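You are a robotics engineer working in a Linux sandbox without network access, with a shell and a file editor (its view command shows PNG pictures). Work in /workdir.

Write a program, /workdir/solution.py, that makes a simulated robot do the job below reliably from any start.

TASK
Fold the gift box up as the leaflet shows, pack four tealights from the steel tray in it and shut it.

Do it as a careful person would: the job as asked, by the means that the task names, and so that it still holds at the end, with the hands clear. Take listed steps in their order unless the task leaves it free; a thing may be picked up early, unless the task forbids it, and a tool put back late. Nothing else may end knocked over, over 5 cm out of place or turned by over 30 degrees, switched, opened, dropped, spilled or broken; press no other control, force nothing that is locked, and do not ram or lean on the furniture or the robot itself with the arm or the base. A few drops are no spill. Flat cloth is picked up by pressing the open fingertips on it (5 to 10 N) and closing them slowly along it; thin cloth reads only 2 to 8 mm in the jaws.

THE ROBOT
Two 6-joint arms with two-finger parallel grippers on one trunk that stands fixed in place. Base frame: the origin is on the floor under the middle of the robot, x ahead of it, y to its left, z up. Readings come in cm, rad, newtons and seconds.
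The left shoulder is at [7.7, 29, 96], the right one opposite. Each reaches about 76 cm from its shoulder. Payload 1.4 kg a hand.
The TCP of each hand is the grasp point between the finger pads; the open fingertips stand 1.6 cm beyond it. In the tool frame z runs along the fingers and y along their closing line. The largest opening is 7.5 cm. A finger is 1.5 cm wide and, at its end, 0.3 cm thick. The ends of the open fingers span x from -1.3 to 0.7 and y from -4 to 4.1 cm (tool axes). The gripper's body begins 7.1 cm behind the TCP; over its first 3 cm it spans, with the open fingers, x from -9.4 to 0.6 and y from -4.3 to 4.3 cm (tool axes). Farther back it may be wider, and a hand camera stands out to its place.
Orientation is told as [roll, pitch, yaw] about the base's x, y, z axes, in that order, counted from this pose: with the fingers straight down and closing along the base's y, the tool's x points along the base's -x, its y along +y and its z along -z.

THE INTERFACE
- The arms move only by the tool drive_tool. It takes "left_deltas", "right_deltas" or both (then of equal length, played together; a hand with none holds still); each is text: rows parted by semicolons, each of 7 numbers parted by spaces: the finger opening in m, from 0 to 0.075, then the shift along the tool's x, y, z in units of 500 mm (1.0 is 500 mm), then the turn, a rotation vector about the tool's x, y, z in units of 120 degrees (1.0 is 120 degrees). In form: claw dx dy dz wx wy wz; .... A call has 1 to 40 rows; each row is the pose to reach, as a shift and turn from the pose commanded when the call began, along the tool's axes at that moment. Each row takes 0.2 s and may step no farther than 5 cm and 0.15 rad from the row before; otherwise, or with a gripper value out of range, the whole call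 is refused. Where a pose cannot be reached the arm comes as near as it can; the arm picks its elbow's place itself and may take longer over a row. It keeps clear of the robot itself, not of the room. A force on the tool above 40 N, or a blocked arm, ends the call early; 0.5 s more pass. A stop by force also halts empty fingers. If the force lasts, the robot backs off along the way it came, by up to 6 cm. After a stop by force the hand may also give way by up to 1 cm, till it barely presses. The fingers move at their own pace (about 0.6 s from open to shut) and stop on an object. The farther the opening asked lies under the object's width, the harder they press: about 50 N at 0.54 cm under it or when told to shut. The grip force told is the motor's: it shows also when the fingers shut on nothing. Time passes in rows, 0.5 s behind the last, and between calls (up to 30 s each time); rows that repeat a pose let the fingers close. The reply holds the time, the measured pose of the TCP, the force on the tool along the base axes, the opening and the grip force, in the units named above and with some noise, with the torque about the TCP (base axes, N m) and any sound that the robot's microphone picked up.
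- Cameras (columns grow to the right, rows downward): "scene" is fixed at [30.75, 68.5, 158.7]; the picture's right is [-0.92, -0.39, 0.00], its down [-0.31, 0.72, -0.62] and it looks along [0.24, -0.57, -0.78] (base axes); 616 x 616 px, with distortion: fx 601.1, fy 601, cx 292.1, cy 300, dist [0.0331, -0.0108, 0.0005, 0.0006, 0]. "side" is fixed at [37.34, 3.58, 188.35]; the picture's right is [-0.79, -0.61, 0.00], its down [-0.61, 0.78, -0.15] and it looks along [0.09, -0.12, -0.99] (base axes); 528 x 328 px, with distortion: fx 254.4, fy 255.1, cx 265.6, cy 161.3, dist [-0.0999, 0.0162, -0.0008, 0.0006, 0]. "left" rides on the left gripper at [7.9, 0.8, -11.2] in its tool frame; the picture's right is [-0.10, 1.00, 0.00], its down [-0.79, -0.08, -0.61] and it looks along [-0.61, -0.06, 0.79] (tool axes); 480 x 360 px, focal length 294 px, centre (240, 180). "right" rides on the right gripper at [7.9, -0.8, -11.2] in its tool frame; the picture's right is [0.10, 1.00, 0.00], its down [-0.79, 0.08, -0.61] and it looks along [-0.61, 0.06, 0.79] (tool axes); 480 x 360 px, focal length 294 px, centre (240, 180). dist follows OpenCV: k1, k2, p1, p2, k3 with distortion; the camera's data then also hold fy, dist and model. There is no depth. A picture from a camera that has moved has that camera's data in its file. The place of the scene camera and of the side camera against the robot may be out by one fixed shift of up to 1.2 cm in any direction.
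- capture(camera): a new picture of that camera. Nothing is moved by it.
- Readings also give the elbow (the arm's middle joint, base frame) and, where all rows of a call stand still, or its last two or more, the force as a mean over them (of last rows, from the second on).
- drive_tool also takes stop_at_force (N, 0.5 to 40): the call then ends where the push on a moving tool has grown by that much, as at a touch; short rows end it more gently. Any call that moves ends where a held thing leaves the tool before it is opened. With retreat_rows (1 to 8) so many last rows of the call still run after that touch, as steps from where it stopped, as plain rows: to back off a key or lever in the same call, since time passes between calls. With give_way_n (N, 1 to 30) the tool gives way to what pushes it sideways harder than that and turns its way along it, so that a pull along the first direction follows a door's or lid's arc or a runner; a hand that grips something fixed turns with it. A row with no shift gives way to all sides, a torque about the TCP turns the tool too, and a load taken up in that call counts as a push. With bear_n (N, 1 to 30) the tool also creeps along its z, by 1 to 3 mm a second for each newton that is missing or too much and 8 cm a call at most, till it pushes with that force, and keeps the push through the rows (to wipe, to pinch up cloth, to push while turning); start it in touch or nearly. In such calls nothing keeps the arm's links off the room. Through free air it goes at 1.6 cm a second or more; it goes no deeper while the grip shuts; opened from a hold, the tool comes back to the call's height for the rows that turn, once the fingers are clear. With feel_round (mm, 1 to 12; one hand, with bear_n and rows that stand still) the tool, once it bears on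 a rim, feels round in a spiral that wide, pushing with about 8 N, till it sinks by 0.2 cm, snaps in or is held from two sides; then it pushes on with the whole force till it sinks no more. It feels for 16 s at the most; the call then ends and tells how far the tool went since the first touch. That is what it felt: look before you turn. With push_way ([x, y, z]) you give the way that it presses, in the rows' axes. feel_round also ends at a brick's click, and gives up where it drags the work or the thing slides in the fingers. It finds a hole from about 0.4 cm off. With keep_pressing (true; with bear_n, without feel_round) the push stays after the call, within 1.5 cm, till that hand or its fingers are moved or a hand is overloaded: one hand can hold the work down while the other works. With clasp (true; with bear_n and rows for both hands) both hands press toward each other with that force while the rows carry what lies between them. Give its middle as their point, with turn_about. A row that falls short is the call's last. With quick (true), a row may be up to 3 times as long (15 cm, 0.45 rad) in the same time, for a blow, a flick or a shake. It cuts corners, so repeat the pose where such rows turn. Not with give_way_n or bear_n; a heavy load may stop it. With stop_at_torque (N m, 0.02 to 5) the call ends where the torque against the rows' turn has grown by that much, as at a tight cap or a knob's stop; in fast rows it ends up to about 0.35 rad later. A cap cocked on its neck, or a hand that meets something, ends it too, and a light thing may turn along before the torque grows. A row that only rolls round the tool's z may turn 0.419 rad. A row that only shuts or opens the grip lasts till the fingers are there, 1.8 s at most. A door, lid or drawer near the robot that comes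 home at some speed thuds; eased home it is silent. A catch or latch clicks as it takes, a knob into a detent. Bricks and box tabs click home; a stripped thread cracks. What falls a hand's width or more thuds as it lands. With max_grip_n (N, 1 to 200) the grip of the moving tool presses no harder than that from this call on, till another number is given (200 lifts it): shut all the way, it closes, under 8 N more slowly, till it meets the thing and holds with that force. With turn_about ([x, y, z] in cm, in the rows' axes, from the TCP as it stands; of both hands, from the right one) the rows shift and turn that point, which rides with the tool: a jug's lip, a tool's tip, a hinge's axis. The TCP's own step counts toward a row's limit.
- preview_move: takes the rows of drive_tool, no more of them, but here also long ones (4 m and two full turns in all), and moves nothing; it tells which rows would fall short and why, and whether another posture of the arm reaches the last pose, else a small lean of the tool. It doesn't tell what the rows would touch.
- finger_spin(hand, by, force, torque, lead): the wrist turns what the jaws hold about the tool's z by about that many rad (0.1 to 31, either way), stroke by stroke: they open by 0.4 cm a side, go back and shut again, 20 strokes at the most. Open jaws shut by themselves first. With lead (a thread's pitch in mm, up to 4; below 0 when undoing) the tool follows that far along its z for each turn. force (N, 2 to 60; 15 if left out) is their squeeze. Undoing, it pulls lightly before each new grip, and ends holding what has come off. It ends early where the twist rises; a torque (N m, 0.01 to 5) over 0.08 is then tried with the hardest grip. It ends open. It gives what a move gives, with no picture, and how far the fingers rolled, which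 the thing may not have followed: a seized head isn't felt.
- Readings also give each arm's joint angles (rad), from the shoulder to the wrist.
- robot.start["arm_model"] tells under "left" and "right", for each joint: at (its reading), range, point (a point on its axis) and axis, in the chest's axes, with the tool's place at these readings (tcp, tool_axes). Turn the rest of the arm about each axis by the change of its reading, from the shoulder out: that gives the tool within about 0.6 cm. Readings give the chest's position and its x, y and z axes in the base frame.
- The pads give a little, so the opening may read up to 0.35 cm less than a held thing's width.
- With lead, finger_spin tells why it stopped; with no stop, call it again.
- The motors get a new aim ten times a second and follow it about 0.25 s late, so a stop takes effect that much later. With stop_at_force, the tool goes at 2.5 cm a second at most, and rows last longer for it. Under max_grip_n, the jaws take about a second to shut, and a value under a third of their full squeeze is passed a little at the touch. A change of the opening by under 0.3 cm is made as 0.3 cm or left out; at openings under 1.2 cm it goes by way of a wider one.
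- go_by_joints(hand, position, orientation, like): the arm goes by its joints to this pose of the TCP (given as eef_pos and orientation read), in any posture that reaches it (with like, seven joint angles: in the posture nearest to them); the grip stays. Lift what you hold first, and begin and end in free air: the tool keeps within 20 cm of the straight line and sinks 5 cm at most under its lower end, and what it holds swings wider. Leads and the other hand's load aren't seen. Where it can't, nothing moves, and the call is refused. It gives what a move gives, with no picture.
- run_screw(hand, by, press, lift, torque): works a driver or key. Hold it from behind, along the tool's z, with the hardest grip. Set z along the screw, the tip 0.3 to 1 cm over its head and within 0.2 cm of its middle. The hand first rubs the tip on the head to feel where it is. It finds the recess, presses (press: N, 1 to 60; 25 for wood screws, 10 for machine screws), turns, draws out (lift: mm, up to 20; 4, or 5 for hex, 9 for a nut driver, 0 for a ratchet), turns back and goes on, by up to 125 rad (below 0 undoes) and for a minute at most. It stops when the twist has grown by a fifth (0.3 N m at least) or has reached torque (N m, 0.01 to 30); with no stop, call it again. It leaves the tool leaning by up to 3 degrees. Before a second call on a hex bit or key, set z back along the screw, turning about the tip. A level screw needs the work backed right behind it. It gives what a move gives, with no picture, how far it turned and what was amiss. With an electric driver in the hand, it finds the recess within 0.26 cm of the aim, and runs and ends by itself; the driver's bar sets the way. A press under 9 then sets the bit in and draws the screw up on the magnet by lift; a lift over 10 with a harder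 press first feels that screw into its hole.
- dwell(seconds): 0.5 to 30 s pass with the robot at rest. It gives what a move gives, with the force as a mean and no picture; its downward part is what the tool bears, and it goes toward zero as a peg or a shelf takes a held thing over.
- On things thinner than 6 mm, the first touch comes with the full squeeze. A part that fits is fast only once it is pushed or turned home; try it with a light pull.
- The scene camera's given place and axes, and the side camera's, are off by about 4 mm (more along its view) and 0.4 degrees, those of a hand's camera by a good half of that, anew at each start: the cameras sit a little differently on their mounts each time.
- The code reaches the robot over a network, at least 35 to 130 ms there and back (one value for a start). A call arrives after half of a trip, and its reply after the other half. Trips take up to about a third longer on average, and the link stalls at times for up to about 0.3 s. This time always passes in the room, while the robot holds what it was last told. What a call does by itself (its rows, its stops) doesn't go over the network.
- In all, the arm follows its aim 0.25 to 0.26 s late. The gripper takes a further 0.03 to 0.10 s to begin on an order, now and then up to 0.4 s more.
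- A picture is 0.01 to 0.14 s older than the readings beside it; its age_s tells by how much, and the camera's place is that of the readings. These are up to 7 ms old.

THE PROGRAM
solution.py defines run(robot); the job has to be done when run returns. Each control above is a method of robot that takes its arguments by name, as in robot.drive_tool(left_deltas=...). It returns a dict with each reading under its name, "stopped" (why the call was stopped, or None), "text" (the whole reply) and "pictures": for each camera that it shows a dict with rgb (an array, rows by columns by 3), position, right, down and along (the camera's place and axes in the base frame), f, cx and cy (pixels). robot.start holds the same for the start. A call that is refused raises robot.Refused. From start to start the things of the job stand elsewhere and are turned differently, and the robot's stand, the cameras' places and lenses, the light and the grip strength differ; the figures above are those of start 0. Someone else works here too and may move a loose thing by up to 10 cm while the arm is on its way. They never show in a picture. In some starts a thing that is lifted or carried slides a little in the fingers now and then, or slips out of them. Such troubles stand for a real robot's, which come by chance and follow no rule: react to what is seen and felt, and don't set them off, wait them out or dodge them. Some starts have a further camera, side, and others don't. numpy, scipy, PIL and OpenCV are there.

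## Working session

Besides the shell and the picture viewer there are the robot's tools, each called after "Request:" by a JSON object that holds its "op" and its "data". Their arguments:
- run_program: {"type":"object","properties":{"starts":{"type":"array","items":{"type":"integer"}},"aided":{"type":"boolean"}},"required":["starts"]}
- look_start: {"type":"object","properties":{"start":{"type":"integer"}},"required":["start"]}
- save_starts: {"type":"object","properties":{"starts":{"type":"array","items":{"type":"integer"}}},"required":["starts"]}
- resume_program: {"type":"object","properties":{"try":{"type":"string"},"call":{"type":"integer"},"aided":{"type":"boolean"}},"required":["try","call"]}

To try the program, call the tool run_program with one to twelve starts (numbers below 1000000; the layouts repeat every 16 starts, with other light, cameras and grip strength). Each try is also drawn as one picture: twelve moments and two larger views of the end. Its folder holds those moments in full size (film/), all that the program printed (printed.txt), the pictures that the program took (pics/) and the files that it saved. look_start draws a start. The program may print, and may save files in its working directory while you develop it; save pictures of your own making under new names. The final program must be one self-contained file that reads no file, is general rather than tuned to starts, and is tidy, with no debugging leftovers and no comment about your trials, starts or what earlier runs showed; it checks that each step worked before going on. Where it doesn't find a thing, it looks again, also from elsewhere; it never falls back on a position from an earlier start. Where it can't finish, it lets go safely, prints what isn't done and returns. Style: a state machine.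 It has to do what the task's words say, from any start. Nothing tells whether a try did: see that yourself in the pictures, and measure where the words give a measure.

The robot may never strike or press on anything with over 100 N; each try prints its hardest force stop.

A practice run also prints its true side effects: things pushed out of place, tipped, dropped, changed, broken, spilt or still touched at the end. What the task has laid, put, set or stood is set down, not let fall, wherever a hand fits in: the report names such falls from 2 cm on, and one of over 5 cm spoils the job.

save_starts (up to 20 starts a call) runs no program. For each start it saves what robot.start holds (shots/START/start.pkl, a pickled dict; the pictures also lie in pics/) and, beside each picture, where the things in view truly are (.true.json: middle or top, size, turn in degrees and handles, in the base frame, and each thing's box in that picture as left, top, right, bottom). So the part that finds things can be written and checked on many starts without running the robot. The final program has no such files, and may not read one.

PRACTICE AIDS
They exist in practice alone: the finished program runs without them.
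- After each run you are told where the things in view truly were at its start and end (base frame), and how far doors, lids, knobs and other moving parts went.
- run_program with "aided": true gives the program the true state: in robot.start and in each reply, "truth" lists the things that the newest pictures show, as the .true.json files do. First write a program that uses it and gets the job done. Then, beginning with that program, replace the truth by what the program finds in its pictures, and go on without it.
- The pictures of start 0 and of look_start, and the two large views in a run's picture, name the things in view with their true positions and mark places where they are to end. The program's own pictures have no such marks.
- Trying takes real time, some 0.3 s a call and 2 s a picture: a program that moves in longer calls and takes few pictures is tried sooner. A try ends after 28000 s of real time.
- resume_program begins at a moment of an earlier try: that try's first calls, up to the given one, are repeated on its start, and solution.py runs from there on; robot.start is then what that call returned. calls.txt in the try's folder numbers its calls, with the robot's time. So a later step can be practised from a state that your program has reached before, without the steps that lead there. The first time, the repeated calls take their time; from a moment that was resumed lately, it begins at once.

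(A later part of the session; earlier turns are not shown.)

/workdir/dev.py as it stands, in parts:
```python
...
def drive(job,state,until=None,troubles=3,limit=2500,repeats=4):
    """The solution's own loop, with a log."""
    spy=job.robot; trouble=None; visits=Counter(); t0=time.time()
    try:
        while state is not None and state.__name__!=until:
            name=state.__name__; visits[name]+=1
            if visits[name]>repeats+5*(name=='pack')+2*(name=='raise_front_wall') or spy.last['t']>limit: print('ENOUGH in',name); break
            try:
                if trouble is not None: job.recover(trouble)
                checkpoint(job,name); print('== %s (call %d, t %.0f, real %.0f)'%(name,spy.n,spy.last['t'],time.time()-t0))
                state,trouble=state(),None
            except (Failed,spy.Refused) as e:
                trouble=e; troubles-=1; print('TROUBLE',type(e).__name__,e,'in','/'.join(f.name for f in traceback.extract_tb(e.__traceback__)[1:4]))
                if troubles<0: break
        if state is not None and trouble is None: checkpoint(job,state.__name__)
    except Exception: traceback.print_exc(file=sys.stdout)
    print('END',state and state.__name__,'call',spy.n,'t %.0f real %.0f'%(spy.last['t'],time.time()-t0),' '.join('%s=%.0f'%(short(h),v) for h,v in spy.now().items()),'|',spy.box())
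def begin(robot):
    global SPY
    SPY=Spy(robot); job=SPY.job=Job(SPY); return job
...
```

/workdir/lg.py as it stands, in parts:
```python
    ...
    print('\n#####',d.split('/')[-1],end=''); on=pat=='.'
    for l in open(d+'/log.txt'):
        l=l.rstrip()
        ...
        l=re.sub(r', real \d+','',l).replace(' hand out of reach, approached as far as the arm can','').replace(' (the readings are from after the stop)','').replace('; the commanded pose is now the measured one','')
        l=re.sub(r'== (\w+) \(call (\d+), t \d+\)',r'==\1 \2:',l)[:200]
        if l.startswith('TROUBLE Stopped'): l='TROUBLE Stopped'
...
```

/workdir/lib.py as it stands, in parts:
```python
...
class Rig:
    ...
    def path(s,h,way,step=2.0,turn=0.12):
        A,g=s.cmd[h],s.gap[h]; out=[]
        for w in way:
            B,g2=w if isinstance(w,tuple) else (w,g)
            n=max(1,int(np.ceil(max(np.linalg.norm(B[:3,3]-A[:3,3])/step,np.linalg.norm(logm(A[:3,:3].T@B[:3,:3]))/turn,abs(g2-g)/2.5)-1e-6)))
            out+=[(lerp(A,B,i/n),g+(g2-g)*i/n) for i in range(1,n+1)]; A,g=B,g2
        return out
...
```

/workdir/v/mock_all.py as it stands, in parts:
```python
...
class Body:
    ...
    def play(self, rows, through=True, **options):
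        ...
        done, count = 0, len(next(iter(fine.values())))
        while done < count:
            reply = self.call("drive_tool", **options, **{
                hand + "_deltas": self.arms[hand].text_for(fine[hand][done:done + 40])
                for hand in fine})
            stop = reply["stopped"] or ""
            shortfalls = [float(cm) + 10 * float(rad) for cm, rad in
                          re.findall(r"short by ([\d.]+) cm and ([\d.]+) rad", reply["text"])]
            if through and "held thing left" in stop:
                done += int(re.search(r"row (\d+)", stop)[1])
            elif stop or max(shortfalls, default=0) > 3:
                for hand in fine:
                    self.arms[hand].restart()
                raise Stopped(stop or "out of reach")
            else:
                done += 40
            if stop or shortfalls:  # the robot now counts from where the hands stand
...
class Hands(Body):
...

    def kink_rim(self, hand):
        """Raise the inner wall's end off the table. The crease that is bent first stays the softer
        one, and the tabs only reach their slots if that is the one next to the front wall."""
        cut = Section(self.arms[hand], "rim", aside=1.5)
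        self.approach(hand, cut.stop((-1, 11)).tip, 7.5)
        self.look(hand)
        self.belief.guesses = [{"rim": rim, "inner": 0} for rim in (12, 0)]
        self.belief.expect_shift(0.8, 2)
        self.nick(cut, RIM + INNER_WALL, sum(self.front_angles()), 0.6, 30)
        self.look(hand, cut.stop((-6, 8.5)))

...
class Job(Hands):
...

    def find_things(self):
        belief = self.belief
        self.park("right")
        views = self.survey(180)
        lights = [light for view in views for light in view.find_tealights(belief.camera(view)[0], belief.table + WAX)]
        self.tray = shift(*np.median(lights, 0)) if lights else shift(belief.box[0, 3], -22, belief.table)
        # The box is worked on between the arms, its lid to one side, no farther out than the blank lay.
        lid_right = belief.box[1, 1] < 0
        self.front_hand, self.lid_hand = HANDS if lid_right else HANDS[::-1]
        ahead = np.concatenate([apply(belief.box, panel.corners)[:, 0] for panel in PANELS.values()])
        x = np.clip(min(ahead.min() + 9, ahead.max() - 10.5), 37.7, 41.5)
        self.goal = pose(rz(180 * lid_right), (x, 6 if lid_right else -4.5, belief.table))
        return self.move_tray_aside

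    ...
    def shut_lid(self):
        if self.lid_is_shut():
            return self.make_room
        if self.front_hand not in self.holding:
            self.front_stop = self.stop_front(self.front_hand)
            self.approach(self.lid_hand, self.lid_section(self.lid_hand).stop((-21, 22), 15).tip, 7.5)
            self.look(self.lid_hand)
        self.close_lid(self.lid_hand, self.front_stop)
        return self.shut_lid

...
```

```bash
cd /workdir; cat > sm.py <<'EOF'
"""Short summary of runs: sm.py RUN [starts]"""
import sys,glob,re
for d in sorted(glob.glob('/workdir/runs/%s_start*'%sys.argv[1]),key=lambda d:int(d.split('start')[1])):
    if sys.argv[2:] and d.split('start')[1] not in sys.argv[2:]: continue
    line='## '+d.split('/')[-1]; said={}; state=None
    for l in open(d+'/log.txt'):
        l=l.strip()
        if l.startswith('=='):
            m=re.match(r'== (\w+) \(call (\d+)',l)
            if m[1]!=state and m[1] not in('find_things','move_tray_aside','make_room','check'): line+=' |%s@%s'%(m[1].replace('raise_','').replace('fold_','').replace('_wall','').replace('_side',''),m[2])
            state=m[1]
        elif l.startswith('TROUBLE'): line+=' !!'+re.sub(r'stopped in row (\d+) \(\w+ hand\): (.{0,30}).* in ',r'r\1 \2 in ',l[8:]).replace('the ','')[:100]
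        elif l.startswith('END'): line+='\n  '+(' '.join(w for w in l.split() if '=' not in w or l.split()[1]!='None' or abs(float(w.split('=')[1])-90)>7.5))
        elif l.startswith('[') and '|' in l and 'survey' not in l:
            a=[]; n=l.split(']')[0][1:]; deed=l.split()[1]
            for w in l.split('|')[1].split():
                m=re.match(r'(\S+)=(-?\d+)~\d+(?:\((-?\d+)(\??)\))?(\*?)',w); h,e=m[1],int(m[2]); t=None if m[3] is None or m[4] else int(m[3])
                old=said.get(h,(0,0))
                if h[:2] in('fe','be') and e<5 and (t is None or t<5) and abs(e-(t if t is not None else e))<15: continue
                if abs(e-old[0])<6 and (t is None or abs(t-old[1])<6): continue
                said[h]=(e,e if t is None else t); a.append('%s=%d'%(h,e)+('?' if t is None else '(%d)'%t if abs(t-e)>4 else ''))
            if a or 'LOST' in l: line+=' %s:%s%s'%(n,','.join(a),'LOST' if 'LOST' in l else '')
            elif deed in('kink_rim','fold_up') and ' x1 ' not in l: line+=' .'
        elif '!!' in l and 'held thing' not in l: line+=' %s!%s'%(l.split(']')[0][1:],'F' if 'force' in l else 'B' if 'blocked' in l else 'S' if 'short' in l else 'click' if 'click' in l else 'thud' if 'thud' in l else '?')
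        elif l.startswith(('Traceback','ENOUGH')) or 'Error' in l: line+=' '+l[:80]
    print(line)
EOF
cat > solution.py <<'EOF'
import sys; sys.path.insert(0,'/workdir')
import dev
def run(robot):
    job=dev.begin(robot); dev.drive(job,job.find_things,troubles=3,repeats=3)
EOF
sed -i "s/+2\*(name=='raise_front_wall')/+4*(name=='raise_front_wall')/" dev.py
```

```text
(no output)
```

Request:
{"op": "run_program", "data": {"starts": [0,1,3,5,7,9,11,13], "aided": true}}

```text
start 0: the program ran to its end; ended at 908 s after 603 calls; force stops 0; side effects: none; picture: runs/086_start0/film.png
truly, at the start (base frame, cm): gift box middle [52.7, 27.2, 74.1], turned -170.0 degrees; tealight middle [52.4, -17.1, 75.4], turned 69.0 degrees; gift box inside top [52.7, 27.1, 74.3], turned -170.0 degrees; tealight middle [53.8, -26.0, 75.4], turned 29.0 degrees; tealight middle [44.3, -18.4, 75.4], turned 49.0 degrees; tealight middle [45.7, -27.3, 75.4], turned 9.0 degrees; gift box right back ear middle [44.3, 14.5, 74.1], turned to 0.0 degrees (shut 90.0, open 0.0); gift box right lid wing middle [47.3, 3.9, 74.1], turned to 0.0 degrees (shut 90.0, open 0.0); gift box right side middle [42.3, 25.3, 74.1], turned to 0.0 degrees (shut 90.0, open 0.0); gift box back wall middle [54.7, 16.4, 74.1], turned to -0.0 degrees (shut 90.0, open 0.0); leaflet middle [48.0, -64.4, 125.3], turned -180.0 degrees; gift box lid middle [56.6, 6.0, 74.1], turned to 0.0 degrees (shut 90.0, open 0.0); gift box right front ear middle [40.3, 36.4, 74.1], turned to -0.0 degrees (shut 90.0, open 0.0); gift box lid flap middle [58.5, -3.9, 74.1], turned to 0.0 degrees (shut 90.0, open 0.0); gift box front wall middle [50.7, 38.1, 74.1], turned to -0.0 degrees (shut 90.0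, open 0.0); gift box left back ear middle [65.1, 18.3, 74.1], turned to 0.0 degrees (shut 90.0, open 0.0)
truly, at the end (base frame, cm): gift box middle [40.7, 4.6, 74.1], turned 177.0 degrees; tealight middle [44.4, 7.8, 75.3], turned 92.0 degrees; gift box inside top [40.7, 4.5, 74.3], turned 177.0 degrees; tealight middle [38.1, 8.1, 75.3], turned 152.0 degrees; tealight middle [44.5, 1.9, 75.3], turned 106.0 degrees; tealight middle [37.4, 1.6, 75.3], turned 162.0 degrees; gift box lid flap middle [39.9, -8.3, 95.2], turned to 56.7 degrees (shut 90.0, open 0.0); gift box lid middle [39.9, -8.4, 85.9], turned to 31.1 degrees (shut 90.0, open 0.0); gift box right lid wing middle [32.5, -6.2, 86.5], turned to 94.3 degrees (shut 90.0, open 0.0); steel tray middle [48.8, -22.6, 74.6], turned -168.0 degrees; gift box wall top middle [41.3, 16.2, 78.3], turned to 45.5 degrees (shut 90.0, open 0.0); gift box left lid wing middle [47.5, -7.1, 86.5], turned to 96.3 degrees (shut 90.0, open 0.0); gift box inner wall middle [41.2, 13.9, 79.5], turned to 60.8 degrees (shut 90.0, open 0.0); gift box right front ear middle [35.5, 13.8, 77.0], turned to 80.0 degrees (shut 90.0, open 0.0); gift box front wall middle [41.3, 14.8, 76.1], turned to 52.0 degrees (shut 90.0, open 0.0); leaflet middle [48.0, -64.4, 125.3], turned -180.0 degrees
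truly, parts that move: gift box right back ear turns from 90 (shut) to 0 (open) degrees: 0 at the start, -14.1 to 151.6 on the way, 86.5 at the end; gift box right lid wing turns from 90 (shut) to 0 (open) degrees: 0 at the start, 0 to 166 on the way, 94.3 at the end; gift box right side turns from 90 (shut) to 0 (open) degrees: 0 at the start, 0 to 143 on the way, 80.4 at the end; gift box back wall turns from 90 (shut) to 0 (open) degrees: -0 at the start, -0.4 to 93 on the way, 49.5 at the end; gift box lid turns from 90 (shut) to 0 (open) degrees: 0 at the start, -2.3 to 57.2 on the way, 31.1 at the end; gift box right front ear turns from 90 (shut) to 0 (open) degrees: -0 at the start, -13.9 to 139.5 on the way, 80 at the end; gift box lid flap turns from 90 (shut) to 0 (open) degrees: 0 at the start, 0 to 108.2 on the way, 56.7 at the end; gift box front wall turns from 90 (shut) to 0 (open) degrees: -0 at the start, -0 to 93.3 on the way, 52 at the end

start 1: the program ran to its end; ended at 448 s after 302 calls; force stops 0; side effects: gift tray was pushed out of place; gift is still touched; picture: runs/086_start1/film.png
truly, at the start (base frame, cm): gift box middle [45.3, 37.7, 74.1], turned 176.0 degrees; tealight middle [41.4, -8.0, 75.4], turned -127.0 degrees; gift box inside top [45.3, 37.5, 74.3], turned 176.0 degrees; tealight middle [48.6, -13.4, 75.4], turned -87.0 degrees; tealight middle [36.5, -14.6, 75.4], turned -107.0 degrees; tealight middle [43.7, -20.0, 75.4], turned -67.0 degrees; gift box right lid wing middle [34.3, 16.4, 74.1], turned to 0.0 degrees (shut 90.0, open 0.0); gift box right back ear middle [34.1, 27.4, 74.1], turned to 0.0 degrees (shut 90.0, open 0.0); gift box lid middle [43.9, 16.1, 74.1], turned to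 0.0 degrees (shut 90.0, open 0.0); gift box lid flap middle [43.2, 6.0, 74.1], turned to 0.0 degrees (shut 90.0, open 0.0); gift box back wall middle [44.6, 26.6, 74.1], turned to -0.0 degrees (shut 90.0, open 0.0); steel tray middle [42.6, -14.0, 74.6], turned 53.0 degrees; gift box left lid wing middle [53.4, 15.1, 74.1], turned to 0.0 degrees (shut 90.0, open 0.0); gift box right side middle [34.8, 38.4, 74.1], turned to 0.0 degrees (shut 90.0, open 0.0); gift box left back ear middle [55.1, 26.0, 74.1], turned to 0.0 degrees (shut 90.0, open 0.0); gift box left side middle [55.9, 36.9, 74.1], turned to 0.0 degrees (shut 90.0, open 0.0)
truly, at the end (base frame, cm): gift box middle [42.1, 7.2, 74.1], turned 179.0 degrees; tealight middle [38.5, -34.4, 75.4], turned -90.0 degrees; gift box inside top [42.1, 7.0, 74.3], turned 179.0 degrees; tealight middle [47.5, -34.4, 75.4], turned -50.0 degrees; tealight middle [38.6, -42.6, 75.4], turned -69.0 degrees; tealight middle [47.5, -42.6, 75.4], turned -30.0 degrees; gift box back wall middle [42.0, -3.9, 74.1], turned to 0.0 degrees (shut 90.0, open 0.0); gift box right back ear middle [33.4, -3.6, 76.5], turned to 0.1 degrees (shut 90.0, open 0.0); gift box inner wall middle [42.4, 19.0, 81.0], turned to 1.5 degrees (shut 90.0, open 0.0); gift box right side middle [33.6, 7.4, 76.5], turned to 79.7 degrees (shut 90.0, open 0.0); gift box wall top middle [42.4, 18.8, 78.3], turned to 31.8 degrees (shut 90.0, open 0.0); gift box left back ear middle [50.6, -4.0, 76.5], turned to -0.9 degrees (shut 90.0, open 0.0); gift box front wall middle [42.3, 17.3, 76.1], turned to 52.8 degrees (shut 90.0, open 0.0); gift box right front ear middle [36.6, 16.0, 77.0], turned to 83.7 degrees (shut 90.0, open 0.0); gift box left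 front ear middle [48.0, 15.8, 77.0], turned to 82.5 degrees (shut 90.0, open 0.0); gift box left side middle [50.7, 7.1, 76.5], turned to 79.3 degrees (shut 90.0, open 0.0)
truly, parts that move: gift box right lid wing turns from 90 (shut) to 0 (open) degrees: 0 at the start, 0 to 0.2 on the way, 0.2 at the end; gift box right back ear turns from 90 (shut) to 0 (open) degrees: 0 at the start, -13.5 to 0.1 on the way, 0.1 at the end; gift box lid turns from 90 (shut) to 0 (open) degrees: 0 at the start, 0 to 0.1 on the way, -0 at the end; gift box lid flap turns from 90 (shut) to 0 (open) degrees: 0 at the start, 0 to 0 on the way, 0 at the end; gift box back wall turns from 90 (shut) to 0 (open) degrees: -0 at the start, -0.3 to 1 on the way, 0 at the end; gift box left lid wing turns from 90 (shut) to 0 (open) degrees: 0 at the start, 0 to 0.1 on the way, 0.1 at the end; gift box right side turns from 90 (shut) to 0 (open) degrees: 0 at the start, 0 to 142.6 on the way, 79.7 at the end; gift box left back ear turns from 90 (shut) to 0 (open) degrees: 0 at the start, -6.3 to 0.4 on the way, -0.9 at the end

start 3: the program ran to its end; ended at 459 s after 322 calls; force stops 0; side effects: gift tray was pushed out of place; picture: runs/086_start3/film.png
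truly, at the start (base frame, cm): gift box middle [32.5, 29.7, 74.1], turned 166.0 degrees; tealight middle [37.1, -18.6, 75.4], turned 175.0 degrees; gift box inside top [32.5, 29.6, 74.3], turned 166.0 degrees; tealight middle [33.2, -26.7, 75.4], turned -145.0 degrees; tealight middle [40.6, -30.2, 75.4], turned -165.0 degrees; tealight middle [44.5, -22.1, 75.4], turned 155.0 degrees; steel tray middle [38.8, -24.4, 74.6], turned -25.0 degrees; gift box lid middle [27.3, 8.7, 74.1], turned to -0.0 degrees (shut 90.0, open 0.0); gift box left lid wing middle [36.5, 6.1, 74.1], turned to 0.0 degrees (shut 90.0, open 0.0); gift box back wall middle [29.9, 19.0, 74.1], turned to -0.0 degrees (shut 90.0, open 0.0); gift box left back ear middle [40.1, 16.5, 74.1], turned to 0.0 degrees (shut 90.0, open 0.0); gift box lid flap middle [24.9, -1.0, 74.1], turned to 0.0 degrees (shut 90.0, open 0.0); gift box right lid wing middle [18.0, 10.7, 74.1], turned to 0.0 degrees (shut 90.0, open 0.0); gift box right back ear middle [19.6, 21.6, 74.1], turned to 0.0 degrees (shut 90.0, open 0.0); gift box left side middle [42.8, 27.2, 74.1], turned to -0.0 degrees (shut 90.0, open 0.0); gift box right side middle [22.3, 32.3, 74.1], turned to -0.0 degrees (shut 90.0, open 0.0)
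truly, at the end (base frame, cm): gift box middle [39.8, 3.9, 74.2], turned -176.0 degrees; tealight middle [34.9, -35.7, 75.4], turned -160.0 degrees; gift box inside top [39.8, 3.8, 74.3], turned -176.0 degrees; tealight middle [34.9, -44.8, 75.4], turned -120.0 degrees; tealight middle [43.1, -44.7, 75.4], turned -140.0 degrees; tealight middle [43.1, -35.6, 75.4], turned -180.0 degrees; gift box right side middle [31.5, 3.4, 76.6], turned to 84.6 degrees (shut 90.0, open 0.0); gift box right back ear middle [32.0, -7.6, 76.5], turned to -4.0 degrees (shut 90.0, open 0.0); gift box back wall middle [40.6, -7.1, 74.1], turned to -0.0 degrees (shut 90.0, open 0.0); gift box inner wall middle [39.1, 14.5, 80.4], turned to 71.9 degrees (shut 90.0, open 0.0); gift box wall top middle [39.0, 15.7, 78.2], turned to 3.7 degrees (shut 90.0, open 0.0); gift box right front ear middle [33.8, 12.2, 76.8], turned to 83.3 degrees (shut 90.0, open 0.0); gift box left side middle [48.3, 4.5, 76.5], turned to 80.7 degrees (shut 90.0, open 0.0); gift box front wall middle [39.1, 14.1, 76.1], turned to 51.9 degrees (shut 90.0, open 0.0); gift box left back ear middle [49.1, -6.5, 76.5], turned to -0.6 degrees (shut 90.0, open 0.0); gift box left front ear middle [44.9, 13.0, 77.0], turned to 83.4 degrees (shut 90.0, open 0.0)
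truly, parts that move: gift box lid turns from 90 (shut) to 0 (open) degrees: -0 at the start, -0 to -0 on the way, 0 at the end; gift box left lid wing turns from 90 (shut) to 0 (open) degrees: 0 at the start, 0 to 0 on the way, 0 at the end; gift box back wall turns from 90 (shut) to 0 (open) degrees: -0 at the start, -2 to 0.2 on the way, -0 at the end; gift box left back ear turns from 90 (shut) to 0 (open) degrees: 0 at the start, -7.6 to 0 on the way, -0.6 at the end; gift box lid flap turns from 90 (shut) to 0 (open) degrees: 0 at the start, 0 to 0 on the way, 0 at the end; gift box right lid wing turns from 90 (shut) to 0 (open) degrees: 0 at the start, 0 to 0 on the way, 0 at the end; gift box right back ear turns from 90 (shut) to 0 (open) degrees: 0 at the start, -18.6 to 0.7 on the way, -4 at the end; gift box left side turns from 90 (shut) to 0 (open) degrees: -0 at the start, -0 to 139.7 on the way, 80.7 at the end

start 5: the program ran to its end; ended at 216 s after 151 calls; force stops 0; side effects: gift tray was pushed out of place; picture: runs/086_start5/film.png
truly, at the start (base frame, cm): gift box middle [29.9, 38.0, 74.1], turned -162.0 degrees; tealight middle [34.6, -19.3, 75.4], turned 21.0 degrees; gift box inside top [29.9, 37.8, 74.3], turned -162.0 degrees; tealight middle [42.3, -16.4, 75.4], turned 41.0 degrees; tealight middle [39.1, -8.0, 75.4], turned 81.0 degrees; tealight middle [31.4, -10.9, 75.4], turned 61.0 degrees; steel tray middle [36.9, -13.6, 74.6], turned -159.0 degrees; gift box lid flap middle [39.9, 7.9, 74.1], turned to 0.0 degrees (shut 90.0, open 0.0); gift box right lid wing middle [27.8, 14.2, 74.1], turned to 0.0 degrees (shut 90.0, open 0.0); gift box right back ear middle [23.4, 24.2, 74.1],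 turned to 0.0 degrees (shut 90.0, open 0.0); gift box back wall middle [33.4, 27.5, 74.1], turned to -0.0 degrees (shut 90.0, open 0.0); gift box lid middle [36.7, 17.5, 74.1], turned to 0.0 degrees (shut 90.0, open 0.0); gift box right side middle [19.9, 34.7, 74.1], turned to 0.0 degrees (shut 90.0, open 0.0); gift box left lid wing middle [45.9, 20.2, 74.1], turned to 0.0 degrees (shut 90.0, open 0.0); gift box left back ear middle [43.4, 30.9, 74.1], turned to 0.0 degrees (shut 90.0, open 0.0); gift box left side middle [39.9, 41.4, 74.1], turned to 0.0 degrees (shut 90.0, open 0.0)
truly, at the end (base frame, cm): gift box middle [36.7, 6.7, 74.2], turned 179.0 degrees; tealight middle [35.2, -44.9, 75.4], turned -1.0 degrees; gift box inside top [36.7, 6.5, 74.3], turned 179.0 degrees; tealight middle [43.3, -45.0, 75.4], turned 19.0 degrees; tealight middle [43.5, -36.1, 75.4], turned 59.0 degrees; tealight middle [35.3, -35.9, 75.4], turned 39.0 degrees; gift box right side middle [26.1, 6.8, 74.3], turned to 4.0 degrees (shut 90.0, open 0.0); gift box right front ear middle [26.3, 18.1, 74.3], turned to 0.4 degrees (shut 90.0, open 0.0); gift box right back ear middle [26.0, -4.2, 74.3], turned to 0.6 degrees (shut 90.0, open 0.0); gift box front wall middle [36.8, 17.8, 74.2], turned to 0.2 degrees (shut 90.0, open 0.0); gift box back wall middle [36.5, -4.4, 74.1], turned to -0.0 degrees (shut 90.0, open 0.0); gift box wall top middle [36.9, 20.5, 74.2], turned to -0.0 degrees (shut 90.0, open 0.0); gift box inner wall middle [36.9, 23.2, 74.2], turned to -0.0 degrees (shut 90.0, open 0.0); gift box left side middle [45.0, 6.6, 76.6], turned to 84.7 degrees (shut 90.0, open 0.0); gift box right lid wing middle [26.8, -15.1, 74.2], turned to 0.2 degrees (shut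 90.0, open 0.0); gift box left front ear middle [45.5, 17.8, 76.5], turned to -5.4 degrees (shut 90.0, open 0.0)
truly, parts that move: gift box lid flap turns from 90 (shut) to 0 (open) degrees: 0 at the start, 0 to 0 on the way, 0 at the end; gift box right lid wing turns from 90 (shut) to 0 (open) degrees: 0 at the start, 0 to 0.2 on the way, 0.2 at the end; gift box right back ear turns from 90 (shut) to 0 (open) degrees: 0 at the start, 0 to 0.7 on the way, 0.6 at the end; gift box back wall turns from 90 (shut) to 0 (open) degrees: -0 at the start, -0.1 to 0.3 on the way, -0 at the end; gift box lid turns from 90 (shut) to 0 (open) degrees: 0 at the start, 0 to 0 on the way, 0 at the end; gift box right side turns from 90 (shut) to 0 (open) degrees: 0 at the start, 0 to 4.1 on the way, 4 at the end; gift box left lid wing turns from 90 (shut) to 0 (open) degrees: 0 at the start, 0 to 0 on the way, 0 at the end; gift box left back ear turns from 90 (shut) to 0 (open) degrees: 0 at the start, -18.7 to 0 on the way, -5.7 at the end

start 7: the program ran to its end; ended at 899 s after 597 calls; force stops 0; side effects: gift tray was pushed out of place; gift front is still touched; picture: runs/086_start7/film.png
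truly, at the start (base frame, cm): gift box middle [43.5, 22.7, 74.1], turned 177.0 degrees; tealight middle [51.2, -23.4, 75.4], turned 113.0 degrees; gift box inside top [43.5, 22.5, 74.3], turned 177.0 degrees; tealight middle [58.4, -28.9, 75.4], turned 73.0 degrees; tealight middle [53.4, -35.4, 75.4], turned 53.0 degrees; tealight middle [46.2, -29.9, 75.4], turned 93.0 degrees; gift box right lid wing middle [33.0, 1.2, 74.1], turned to 0.0 degrees (shut 90.0, open 0.0); gift box right back ear middle [32.5, 12.1, 74.1], turned to 0.0 degrees (shut 90.0, open 0.0); gift box lid middle [42.6, 1.1, 74.1], turned to 0.0 degrees (shut 90.0, open 0.0); gift box back wall middle [43.0, 11.6, 74.1], turned to -0.0 degrees (shut 90.0, open 0.0); gift box lid flap middle [42.1, -9.0, 74.1], turned to 0.0 degrees (shut 90.0, open 0.0); gift box right side middle [33.0, 23.1, 74.1], turned to 0.0 degrees (shut 90.0, open 0.0); gift box left lid wing middle [52.1, 0.3, 74.1], turned to 0.0 degrees (shut 90.0, open 0.0); gift box left back ear middle [53.6, 11.2, 74.1], turned to 0.0 degrees (shut 90.0, open 0.0); leaflet middle [48.0, -69.4, 125.3], turned -180.0 degrees; gift box right front ear middle [33.5, 34.4, 74.1], turned to -0.0 degrees (shut 90.0, open 0.0)
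truly, at the end (base frame, cm): gift box middle [38.3, 8.5, 74.1], turned 180.0 degrees; tealight middle [41.8, 13.8, 75.3], turned -156.0 degrees; gift box inside top [38.3, 8.3, 74.3], turned 180.0 degrees; tealight middle [35.4, 13.9, 75.3], turned -110.0 degrees; tealight middle [41.9, 5.9, 75.3], turned 159.0 degrees; tealight middle [35.5, 9.0, 75.3], turned -155.0 degrees; gift box wall top middle [38.4, 16.9, 79.0], turned to 78.0 degrees (shut 90.0, open 0.0); gift box front wall middle [38.4, 17.2, 76.6], turned to 89.5 degrees (shut 90.0, open 0.0); gift box inner wall middle [38.4, 16.5, 76.7], turned to 100.9 degrees (shut 90.0, open 0.0); gift box left front ear middle [43.7, 16.8, 76.6], turned to 89.6 degrees (shut 90.0, open 0.0); gift box right front ear middle [33.1, 16.9, 76.6], turned to 89.7 degrees (shut 90.0, open 0.0); gift box lid flap middle [38.1, -13.3, 91.8], turned to 56.6 degrees (shut 90.0, open 0.0); gift box left side middle [46.5, 8.4, 76.6], turned to 88.6 degrees (shut 90.0, open 0.0); gift box right side middle [30.1, 8.6, 76.6], turned to 88.6 degrees (shut 90.0, open 0.0); gift box lid middle [38.2, -8.9, 83.6], turned to 12.3 degrees (shut 90.0, open 0.0); gift box left lid wing middle [45.7, -7.7, 85.0], turned to 96.0 degrees (shut 90.0, open 0.0)
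truly, parts that move: gift box right lid wing turns from 90 (shut) to 0 (open) degrees: 0 at the start, 0 to 164.7 on the way, 92.9 at the end; gift box right back ear turns from 90 (shut) to 0 (open) degrees: 0 at the start, -22.7 to 145.4 on the way, 83.2 at the end; gift box lid turns from 90 (shut) to 0 (open) degrees: 0 at the start, -2.6 to 31.1 on the way, 12.3 at the end; gift box back wall turns from 90 (shut) to 0 (open) degrees: -0 at the start, -0.2 to 0.7 on the way, 0 at the end; gift box lid flap turns from 90 (shut) to 0 (open) degrees: 0 at the start, 0 to 107.6 on the way, 56.6 at the end; gift box right side turns from 90 (shut) to 0 (open) degrees: 0 at the start, 0 to 146.3 on the way, 88.6 at the end; gift box left lid wing turns from 90 (shut) to 0 (open) degrees: 0 at the start, 0 to 163.7 on the way, 96 at the end; gift box left back ear turns from 90 (shut) to 0 (open) degrees: 0 at the start, -6.2 to 161.3 on the way, 90 at the end

start 9: the program ran to its end; ended at 444 s after 326 calls; force stops 1, the hardest at 40 N; side effects: gift tray was pushed out of place; gift front is still touched; gift inner is still touched; picture: runs/086_start9/film.png
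truly, at the start (base frame, cm): gift box middle [48.7, 22.9, 74.1], turned 172.0 degrees; tealight middle [51.0, -31.9, 75.4], turned 115.0 degrees; gift box inside top [48.6, 22.7, 74.3], turned 172.0 degrees; tealight middle [61.8, -26.3, 75.4], turned 95.0 degrees; tealight middle [59.7, -34.2, 75.4], turned 75.0 degrees; tealight middle [53.1, -24.0, 75.4], turned 135.0 degrees; gift box right lid wing middle [36.0, 2.5, 74.1], turned to 0.0 degrees (shut 90.0, open 0.0); gift box right back ear middle [36.6, 13.5, 74.1], turned to 0.0 degrees (shut 90.0, open 0.0); gift box right side middle [38.2, 24.4, 74.1], turned to 0.0 degrees (shut 90.0, open 0.0); gift box lid middle [45.5, 1.5, 74.1], turned to -0.0 degrees (shut 90.0, open 0.0); gift box back wall middle [47.1, 11.9, 74.1], turned to -0.0 degrees (shut 90.0, open 0.0); gift box lid flap middle [44.1, -8.5, 74.1], turned to 0.0 degrees (shut 90.0, open 0.0); gift box left lid wing middle [54.9, -0.2, 74.1], turned to 0.0 degrees (shut 90.0, open 0.0); gift box right front ear middle [39.8, 35.5, 74.1], turned to -0.0 degrees (shut 90.0, open 0.0); gift box left back ear middle [57.5, 10.4, 74.1], turned to 0.0 degrees (shut 90.0, open 0.0); leaflet middle [53.0, -69.4, 125.3], turned -180.0 degrees
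truly, at the end (base frame, cm): gift box middle [41.5, 7.0, 74.2], turned -178.0 degrees; tealight middle [42.1, -43.4, 75.4], turned 131.0 degrees; gift box inside top [41.5, 6.8, 74.3], turned -178.0 degrees; tealight middle [51.0, -35.1, 75.4], turned 111.0 degrees; tealight middle [51.1, -43.3, 75.4], turned 91.0 degrees; tealight middle [42.0, -35.0, 75.4], turned 152.0 degrees; gift box inner wall middle [41.3, 15.0, 76.7], turned to 103.9 degrees (shut 90.0, open 0.0); gift box front wall middle [41.3, 15.6, 76.6], turned to 90.0 degrees (shut 90.0, open 0.0); gift box wall top middle [41.3, 15.3, 79.0], turned to 76.5 degrees (shut 90.0, open 0.0); gift box right back ear middle [33.4, -4.3, 76.5], turned to -4.8 degrees (shut 90.0, open 0.0); gift box left side middle [49.7, 7.2, 76.6], turned to 88.7 degrees (shut 90.0, open 0.0); gift box right side middle [33.3, 6.7, 76.6], turned to 88.7 degrees (shut 90.0, open 0.0); gift box back wall middle [41.9, -4.1, 74.2], turned to 0.0 degrees (shut 90.0, open 0.0); gift box right lid wing middle [32.6, -15.2, 74.2], turned to 0.0 degrees (shut 90.0, open 0.0); gift box lid middle [42.2, -14.6, 74.2], turned to -0.0 degrees (shut 90.0, open 0.0); gift box left back ear middle [50.1, -3.8, 76.5], turned to -0.9 degrees (shut 90.0, open 0.0)
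truly, parts that move: gift box right lid wing turns from 90 (shut) to 0 (open) degrees: 0 at the start, 0 to 0 on the way, 0 at the end; gift box right back ear turns from 90 (shut) to 0 (open) degrees: 0 at the start, -19.7 to 0 on the way, -4.8 at the end; gift box right side turns from 90 (shut) to 0 (open) degrees: 0 at the start, 0 to 145.2 on the way, 88.7 at the end; gift box lid turns from 90 (shut) to 0 (open) degrees: -0 at the start, -0 to 0.1 on the way, -0 at the end; gift box back wall turns from 90 (shut) to 0 (open) degrees: -0 at the start, -0.2 to 1.8 on the way, 0 at the end; gift box lid flap turns from 90 (shut) to 0 (open) degrees: 0 at the start, 0 to 0 on the way, 0 at the end; gift box left lid wing turns from 90 (shut) to 0 (open) degrees: 0 at the start, 0 to 0.2 on the way, 0.2 at the end; gift box right front ear turns from 90 (shut) to 0 (open) degrees: -0 at the start, -19.4 to 146.2 on the way, 89.6 at the end

start 11: the program ran to its end; ended at 544 s after 370 calls; force stops 1, the hardest at 40 N; side effects: gift tray was pushed out of place; picture: runs/086_start11/film.png
truly, at the start (base frame, cm): gift box middle [43.1, 37.1, 74.1], turned 164.0 degrees; tealight middle [35.3, -7.2, 75.4], turned -141.0 degrees; gift box inside top [43.1, 37.0, 74.3], turned 164.0 degrees; tealight middle [28.9, -12.4, 75.4], turned -121.0 degrees; tealight middle [34.6, -19.4, 75.4], turned -81.0 degrees; tealight middle [41.0, -14.2, 75.4], turned -101.0 degrees; gift box lid middle [37.3, 16.3, 74.1], turned to 0.0 degrees (shut 90.0, open 0.0); gift box right lid wing middle [28.0, 18.6, 74.1], turned to 0.0 degrees (shut 90.0, open 0.0); steel tray middle [35.0, -13.3, 74.6], turned 39.0 degrees; gift box back wall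 middle [40.1, 26.5, 74.1], turned to -0.0 degrees (shut 90.0, open 0.0); gift box right back ear middle [30.0, 29.4, 74.1], turned to 0.0 degrees (shut 90.0, open 0.0); gift box lid flap middle [34.6, 6.6, 74.1], turned to 0.0 degrees (shut 90.0, open 0.0); gift box left lid wing middle [46.4, 13.4, 74.1], turned to 0.0 degrees (shut 90.0, open 0.0); gift box left back ear middle [50.3, 23.7, 74.1], turned to 0.0 degrees (shut 90.0, open 0.0); gift box right side middle [33.0, 40.0, 74.1], turned to 0.0 degrees (shut 90.0, open 0.0); gift box left side middle [53.3, 34.3, 74.1], turned to 0.0 degrees (shut 90.0, open 0.0)
truly, at the end (base frame, cm): gift box middle [39.2, 0.3, 74.2], turned 178.0 degrees; tealight middle [44.0, -38.4, 75.4], turned 178.0 degrees; gift box inside top [39.2, 0.1, 74.3], turned 178.0 degrees; tealight middle [35.9, -38.2, 75.4], turned -163.0 degrees; tealight middle [35.5, -47.1, 75.4], turned -122.0 degrees; tealight middle [43.7, -47.4, 75.4], turned -142.0 degrees; gift box right side middle [30.8, 0.6, 76.5], turned to 83.0 degrees (shut 90.0, open 0.0); gift box right front ear middle [34.0, 9.1, 76.9], turned to 84.6 degrees (shut 90.0, open 0.0); gift box inner wall middle [39.6, 11.0, 80.2], turned to 69.5 degrees (shut 90.0, open 0.0); gift box front wall middle [39.6, 10.5, 76.0], turned to 48.4 degrees (shut 90.0, open 0.0); gift box wall top middle [39.7, 12.3, 78.0], turned to 10.7 degrees (shut 90.0, open 0.0); gift box left side middle [47.6, 0.0, 76.6], turned to 85.6 degrees (shut 90.0, open 0.0); gift box back wall middle [38.8, -10.8, 74.1], turned to -0.0 degrees (shut 90.0, open 0.0); gift box right back ear middle [30.4, -10.4, 76.5], turned to 0.9 degrees (shut 90.0, open 0.0); gift box left front ear middle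 [45.0, 8.7, 76.8], turned to 84.0 degrees (shut 90.0, open 0.0); gift box left back ear middle [47.4, -11.0, 76.5], turned to -5.0 degrees (shut 90.0, open 0.0)
truly, parts that move: gift box lid turns from 90 (shut) to 0 (open) degrees: 0 at the start, 0 to 0.1 on the way, 0 at the end; gift box right lid wing turns from 90 (shut) to 0 (open) degrees: 0 at the start, 0 to 0 on the way, 0 at the end; gift box back wall turns from 90 (shut) to 0 (open) degrees: -0 at the start, -0.9 to 0.9 on the way, -0 at the end; gift box right back ear turns from 90 (shut) to 0 (open) degrees: 0 at the start, -14.6 to 0.9 on the way, 0.9 at the end; gift box lid flap turns from 90 (shut) to 0 (open) degrees: 0 at the start, 0 to 0 on the way, 0 at the end; gift box left lid wing turns from 90 (shut) to 0 (open) degrees: 0 at the start, 0 to 0.4 on the way, 0.4 at the end; gift box left back ear turns from 90 (shut) to 0 (open) degrees: 0 at the start, -19.8 to 0.9 on the way, -5 at the end; gift box right side turns from 90 (shut) to 0 (open) degrees: 0 at the start, 0 to 141.5 on the way, 83 at the end

start 13: the program ran to its end; ended at 820 s after 560 calls; force stops 0; side effects: none; picture: runs/086_start13/film.png
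truly, at the start (base frame, cm): gift box middle [47.4, 37.1, 74.1], turned 19.0 degrees; tealight middle [54.9, -5.4, 75.4], turned 42.0 degrees; gift box inside top [47.4, 37.3, 74.3], turned 19.0 degrees; tealight middle [44.3, -11.3, 75.4], turned -18.0 degrees; tealight middle [47.1, -2.8, 75.4], turned 22.0 degrees; tealight middle [52.1, -13.9, 75.4], turned 2.0 degrees; leaflet middle [43.0, -59.4, 125.3], turned -180.0 degrees; gift box left front ear middle [41.1, 23.0, 74.1], turned to -0.0 degrees (shut 90.0, open 0.0); gift box left side middle [37.4, 33.7, 74.1], turned to 0.0 degrees (shut 90.0, open 0.0); gift box inner wall middle [52.8, 21.5, 74.1], turned to 0.0 degrees (shut 90.0, open 0.0); gift box wall top middle [51.9, 24.0, 74.1], turned to -0.0 degrees (shut 90.0, open 0.0); gift box front wall middle [51.0, 26.6, 74.1], turned to -0.0 degrees (shut 90.0, open 0.0); gift box left back ear middle [33.9, 44.1, 74.1], turned to 0.0 degrees (shut 90.0, open 0.0); steel tray middle [49.6, -8.4, 74.6], turned 162.0 degrees; gift box right front ear middle [61.1, 29.9, 74.1], turned to -0.0 degrees (shut 90.0, open 0.0)
truly, at the end (base frame, cm): gift box middle [38.1, 15.2, 74.1], turned 2.0 degrees; tealight middle [35.2, 12.5, 75.3], turned 86.0 degrees; gift box inside top [38.1, 15.4, 74.3], turned 2.0 degrees; tealight middle [40.7, 12.1, 75.3], turned 134.0 degrees; tealight middle [34.9, 19.6, 75.3], turned 111.0 degrees; tealight middle [40.9, 18.8, 75.3], turned 156.0 degrees; gift box left back ear middle [32.3, 23.3, 76.6], turned to 89.4 degrees (shut 90.0, open 0.0); gift box back wall middle [37.7, 24.0, 76.6], turned to 87.5 degrees (shut 90.0, open 0.0); gift box right back ear middle [43.2, 23.8, 76.6], turned to 89.4 degrees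 (shut 90.0, open 0.0); leaflet middle [43.0, -59.4, 125.3], turned -180.0 degrees; gift box lid middle [38.0, 15.9, 78.7], turned to 94.3 degrees (shut 90.0, open 0.0); gift box left lid wing middle [30.5, 15.3, 76.8], turned to 95.4 degrees (shut 90.0, open 0.0); gift box left side middle [29.9, 14.9, 76.6], turned to 89.5 degrees (shut 90.0, open 0.0); gift box right lid wing middle [45.5, 16.0, 76.8], turned to 96.6 degrees (shut 90.0, open 0.0); gift box right side middle [46.2, 15.6, 76.6], turned to 89.5 degrees (shut 90.0, open 0.0); gift box wall top middle [38.4, 6.9, 79.0], turned to 76.1 degrees (shut 90.0, open 0.0)
truly, parts that move: gift box left front ear turns from 90 (shut) to 0 (open) degrees: -0 at the start, -19.8 to 149.9 on the way, 89.6 at the end; gift box left side turns from 90 (shut) to 0 (open) degrees: 0 at the start, 0 to 145.3 on the way, 89.5 at the end; gift box inner wall turns from 90 (shut) to 0 (open) degrees: 0 at the start, -1.1 to 108.8 on the way, 102.8 at the end; gift box wall top turns from 90 (shut) to 0 (open) degrees: -0 at the start, -0 to 88.8 on the way, 76.1 at the end; gift box front wall turns from 90 (shut) to 0 (open) degrees: -0 at the start, -0 to 93.7 on the way, 89.6 at the end; gift box left back ear turns from 90 (shut) to 0 (open) degrees: 0 at the start, -20.1 to 144.9 on the way, 89.4 at the end; gift box right front ear turns from 90 (shut) to 0 (open) degrees: -0 at the start, -6.7 to 143.1 on the way, 89.6 at the end; gift box back wall turns from 90 (shut) to 0 (open) degrees: -0 at the start, -0.2 to 90.5 on the way, 87.5 at the end
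```

```bash
cd /workdir; python sm.py 086
```

```text
## 086_start0 |first@26 42:s+=8 51:s+=14 61:s+=60 |far@61 86:s-=16 97:s-=78 |near@107 134:s+=81 |front_ears@134 157:s+=74,fe+=73 177:s-=68,fe-=83 187:s+=82 199:s-=83 |front@199 211:rim=6 . . 263:fr=52,rim=21(35),in=17(2),fe+=81 |roll_front@263 288:fr=91,rim=90(70),in=90(108),fe+=82(90),s-=90 |back_ears@288 315:be+=86 335:be-=83 |wings@337 353:w+=13 363:w+=26 374:w+=70 384:w+=97 408:w-=20(26) 419:w-=78 429:w-=96 |flap@429 436:rim=89(47),in=90(63) 445:fl=17 457:fl=55 |pack@457 470:fr=86(51) 496:rim=78? 507:fr=79(48),rim=74(47) 526:rim=64(47) |lid@535 543:fr=76(31),fe+=85(77) 556:fr=76(41),bk=7? 564:bk=41?,lid=12 |shut_lid@564 572:fr=75(52),bk=90,lid=12(57),be+=86(105),be-=82(105)LOST !!Lost box is not where it was in shut_lid/close_lid/look |return_tray@582
  END None call 603 t 908 real 1515 bk=50 fr=52 in=61 s-=80 lid=31 fl=57 fe+=80 s+=80 rim=46 | 40.7 4.6 177
## 086_start1 |first@27 44:s+=7 53:s+=19 66:s+=69 |far@66 92:s-=16 104:s-=78 |near@104 128:s+=82 |front_ears@128 152:fe+=84 172:s-=68,fe-=82 194:s-=80 |front@194 . 221:rim=8(1) . . . . 302:fr=53,rim=20(32),in=15(2) ENOUGH in raise_front_wall
  END raise_front_wall call 302 t 448 real 688 bk=0 fr=53 in=2 be-=-1 fe-=82 w-=0 s-=79 lid=-0 fl=0 be+=0 fe+=84 w+=0 s+=80 rim=32 | 42.1 7.2 179
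## 086_start3 |first@27 43:s-=16 55:s-=79 |far@55 |near@55 82:s+=17 94:s+=68 103:s+=83 |front_ears@103 127:fe+=83 147:s-=69(64),fe-=83 169:s-=81 |front@169 184:rim=8(1) . . . 252:fr=52,rim=24(29),in=23(14) |roll_front@252 279:rim=50(31),in=52(70) 301:fr=41 322:fr=52,rim=37(4),in=38(72) ENOUGH in roll_front_wall
  END roll_front_wall call 322 t 459 real 730 bk=-0 fr=52 in=72 be-=-1 fe-=83 w-=0 s-=81 lid=0 fl=0 be+=-4 fe+=83 w+=0 s+=85 rim=4 | 39.8 3.9 -176
## 086_start5 |first@27 42:s-=14 49:s-=29 61:s-=78 |far@61 87:s-=85 |near@87 113:s+=6 118!S 119!S 122:s+=12(4) 126!S 127!S 128!B !!Stopped r4 arm was blocked (arm near  in raise_near_side/raise_side/fold_up 129!B !!Stopped r1 arm was blocked (arm near  in recover/let_go/move 137:s+=6 141!S 142!S 149!S 150!S 151!B !!Stopped r4 arm was blocked (arm near  in raise_near_side/raise_side/fold_up ENOUGH in raise_near_side
  END raise_near_side call 151 t 216 real 333 bk=-0 fr=0 in=-0 be-=-6 fe-=-5 w-=0 s-=85 lid=0 fl=0 be+=1 fe+=0 w+=0 s+=4 rim=-0 | 36.7 6.7 179
## 086_start7 |first@26 42:s+=15 53:s+=68 |far@53 79:s-=15 91:s-=79 |near@91 118:s+=83 |front_ears@118 142:fe+=83 160:s-=66,fe-=82 182:s-=80 |front@182 198:rim=6(1) . . . . 278:fr=53,rim=21(34),in=20(2) |roll_front@278 303:fr=90,rim=90(77),in=90(102),s-=90 |back_ears@303 308:s+=89 329:be+=82 348:be-=90 |wings@350 365:w+=12(18) 374:w+=7(32) 383:w+=44 394:w+=65 402:w+=96 418:w-=15(22) 430:w-=78 440:w-=94 |flap@440 457:fl=15(22) 470:fl=54 |pack@470 485:fr=96(90) 503:fe+=87 |lid@550 597:rim=74,bk=43?,lid=9 ENOUGH in raise_lid
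  END raise_lid call 597 t 898 real 1516 bk=0 fr=90 in=101 be-=90 fe-=90 w-=96 s-=89 lid=12 fl=57 be+=83 fe+=90 w+=93 s+=89 rim=78 | 38.3 8.5 180
## 086_start9 |first@28 44:s+=12 48!F 52:s+=19(12) 63:s+=65 |far@63 89:s-=17 101:s-=78 |near@101 127:s+=83 |front_ears@127 151:s+=77,fe+=83 171:s-=68,fe-=81 181:s+=84 193:s-=80 |front@193 208:rim=8 . 251:fr=53,rim=21(34),in=17(2) |roll_front@251 277:fr=90,rim=89(73),in=90(106),fe+=83(90),s-=90,fe-=85(90) |back_ears@277 288:LOST !!Lost box is not where it was in fold_back_ears/fold_ear/look 301:rim=95(74) 307:LOST !!Lost box is not where it was in fold_back_ears/fold_ear/look 326:LOST !!Lost box is not where it was in fold_back_ears/fold_ear/look ENOUGH in fold_back_ears
  END fold_back_ears call 326 t 443 real 690 bk=0 fr=90 in=104 be-=-1 fe-=90 w-=0 s-=89 lid=-0 fl=0 be+=-5 fe+=90 w+=0 s+=89 rim=76 | 41.5 7.0 -178
## 086_start11 |first@27 52:s+=18 64:s+=71 |far@64 85!F 99:s-=8 108:s-=21 120:s-=77 129:s-=86 |near@129 155:s+=83 |front_ears@155 179:s+=77,fe+=84 197:s-=72,fe-=84 219:s-=85 |front@219 234:rim=6(0) . . 272:rim=10 301:fr=53,rim=25(30),in=24(16) |roll_front@301 327:rim=52(34),in=53(68) 349:fr=42 370:rim=44(11),in=42(70) ENOUGH in roll_front_wall
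  END roll_front_wall call 370 t 544 real 830 bk=-0 fr=48 in=70 be-=-5 fe-=84 w-=0 s-=86 lid=0 fl=0 be+=1 fe+=85 w+=0 s+=83 rim=11 | 39.2 0.3 178
## 086_start13 |first@24 40:s-=10 49:s-=17 61:s-=67 |far@61 87:s+=16 99:s+=78 |near@99 129:s-=84 |front_ears@129 153:s+=67,fe+=80 171:fe-=85 182:s+=80 |front@194 207:rim=9 236:fr=53,rim=19(34),in=17(2) |roll_front@236 262:fr=85(90),rim=89(70),in=88(108),s+=81(88),fe+=82(90) |back_ears@262 274:s+=88 289:be+=91 307:be-=83 |wings@309 324:w+=17 336:w+=78 346:w+=97 362:w-=17 373:fr=94?,w-=69 381:w-=95 |flap@381 398:fl=18 410:fl=57 |pack@410 |lid@490 509:bk=6? 517:fr=84(90),rim=79(73),in=98(106),bk=42?,lid=8 |shut_lid@517 524:bk=91,lid=62 534:lid=91,fl=67(86) 538:s+=94?,s-=94 |return_tray@540
  END None call 560 t 820 real 1380 in=103 rim=76 | 38.1 15.2 2
```

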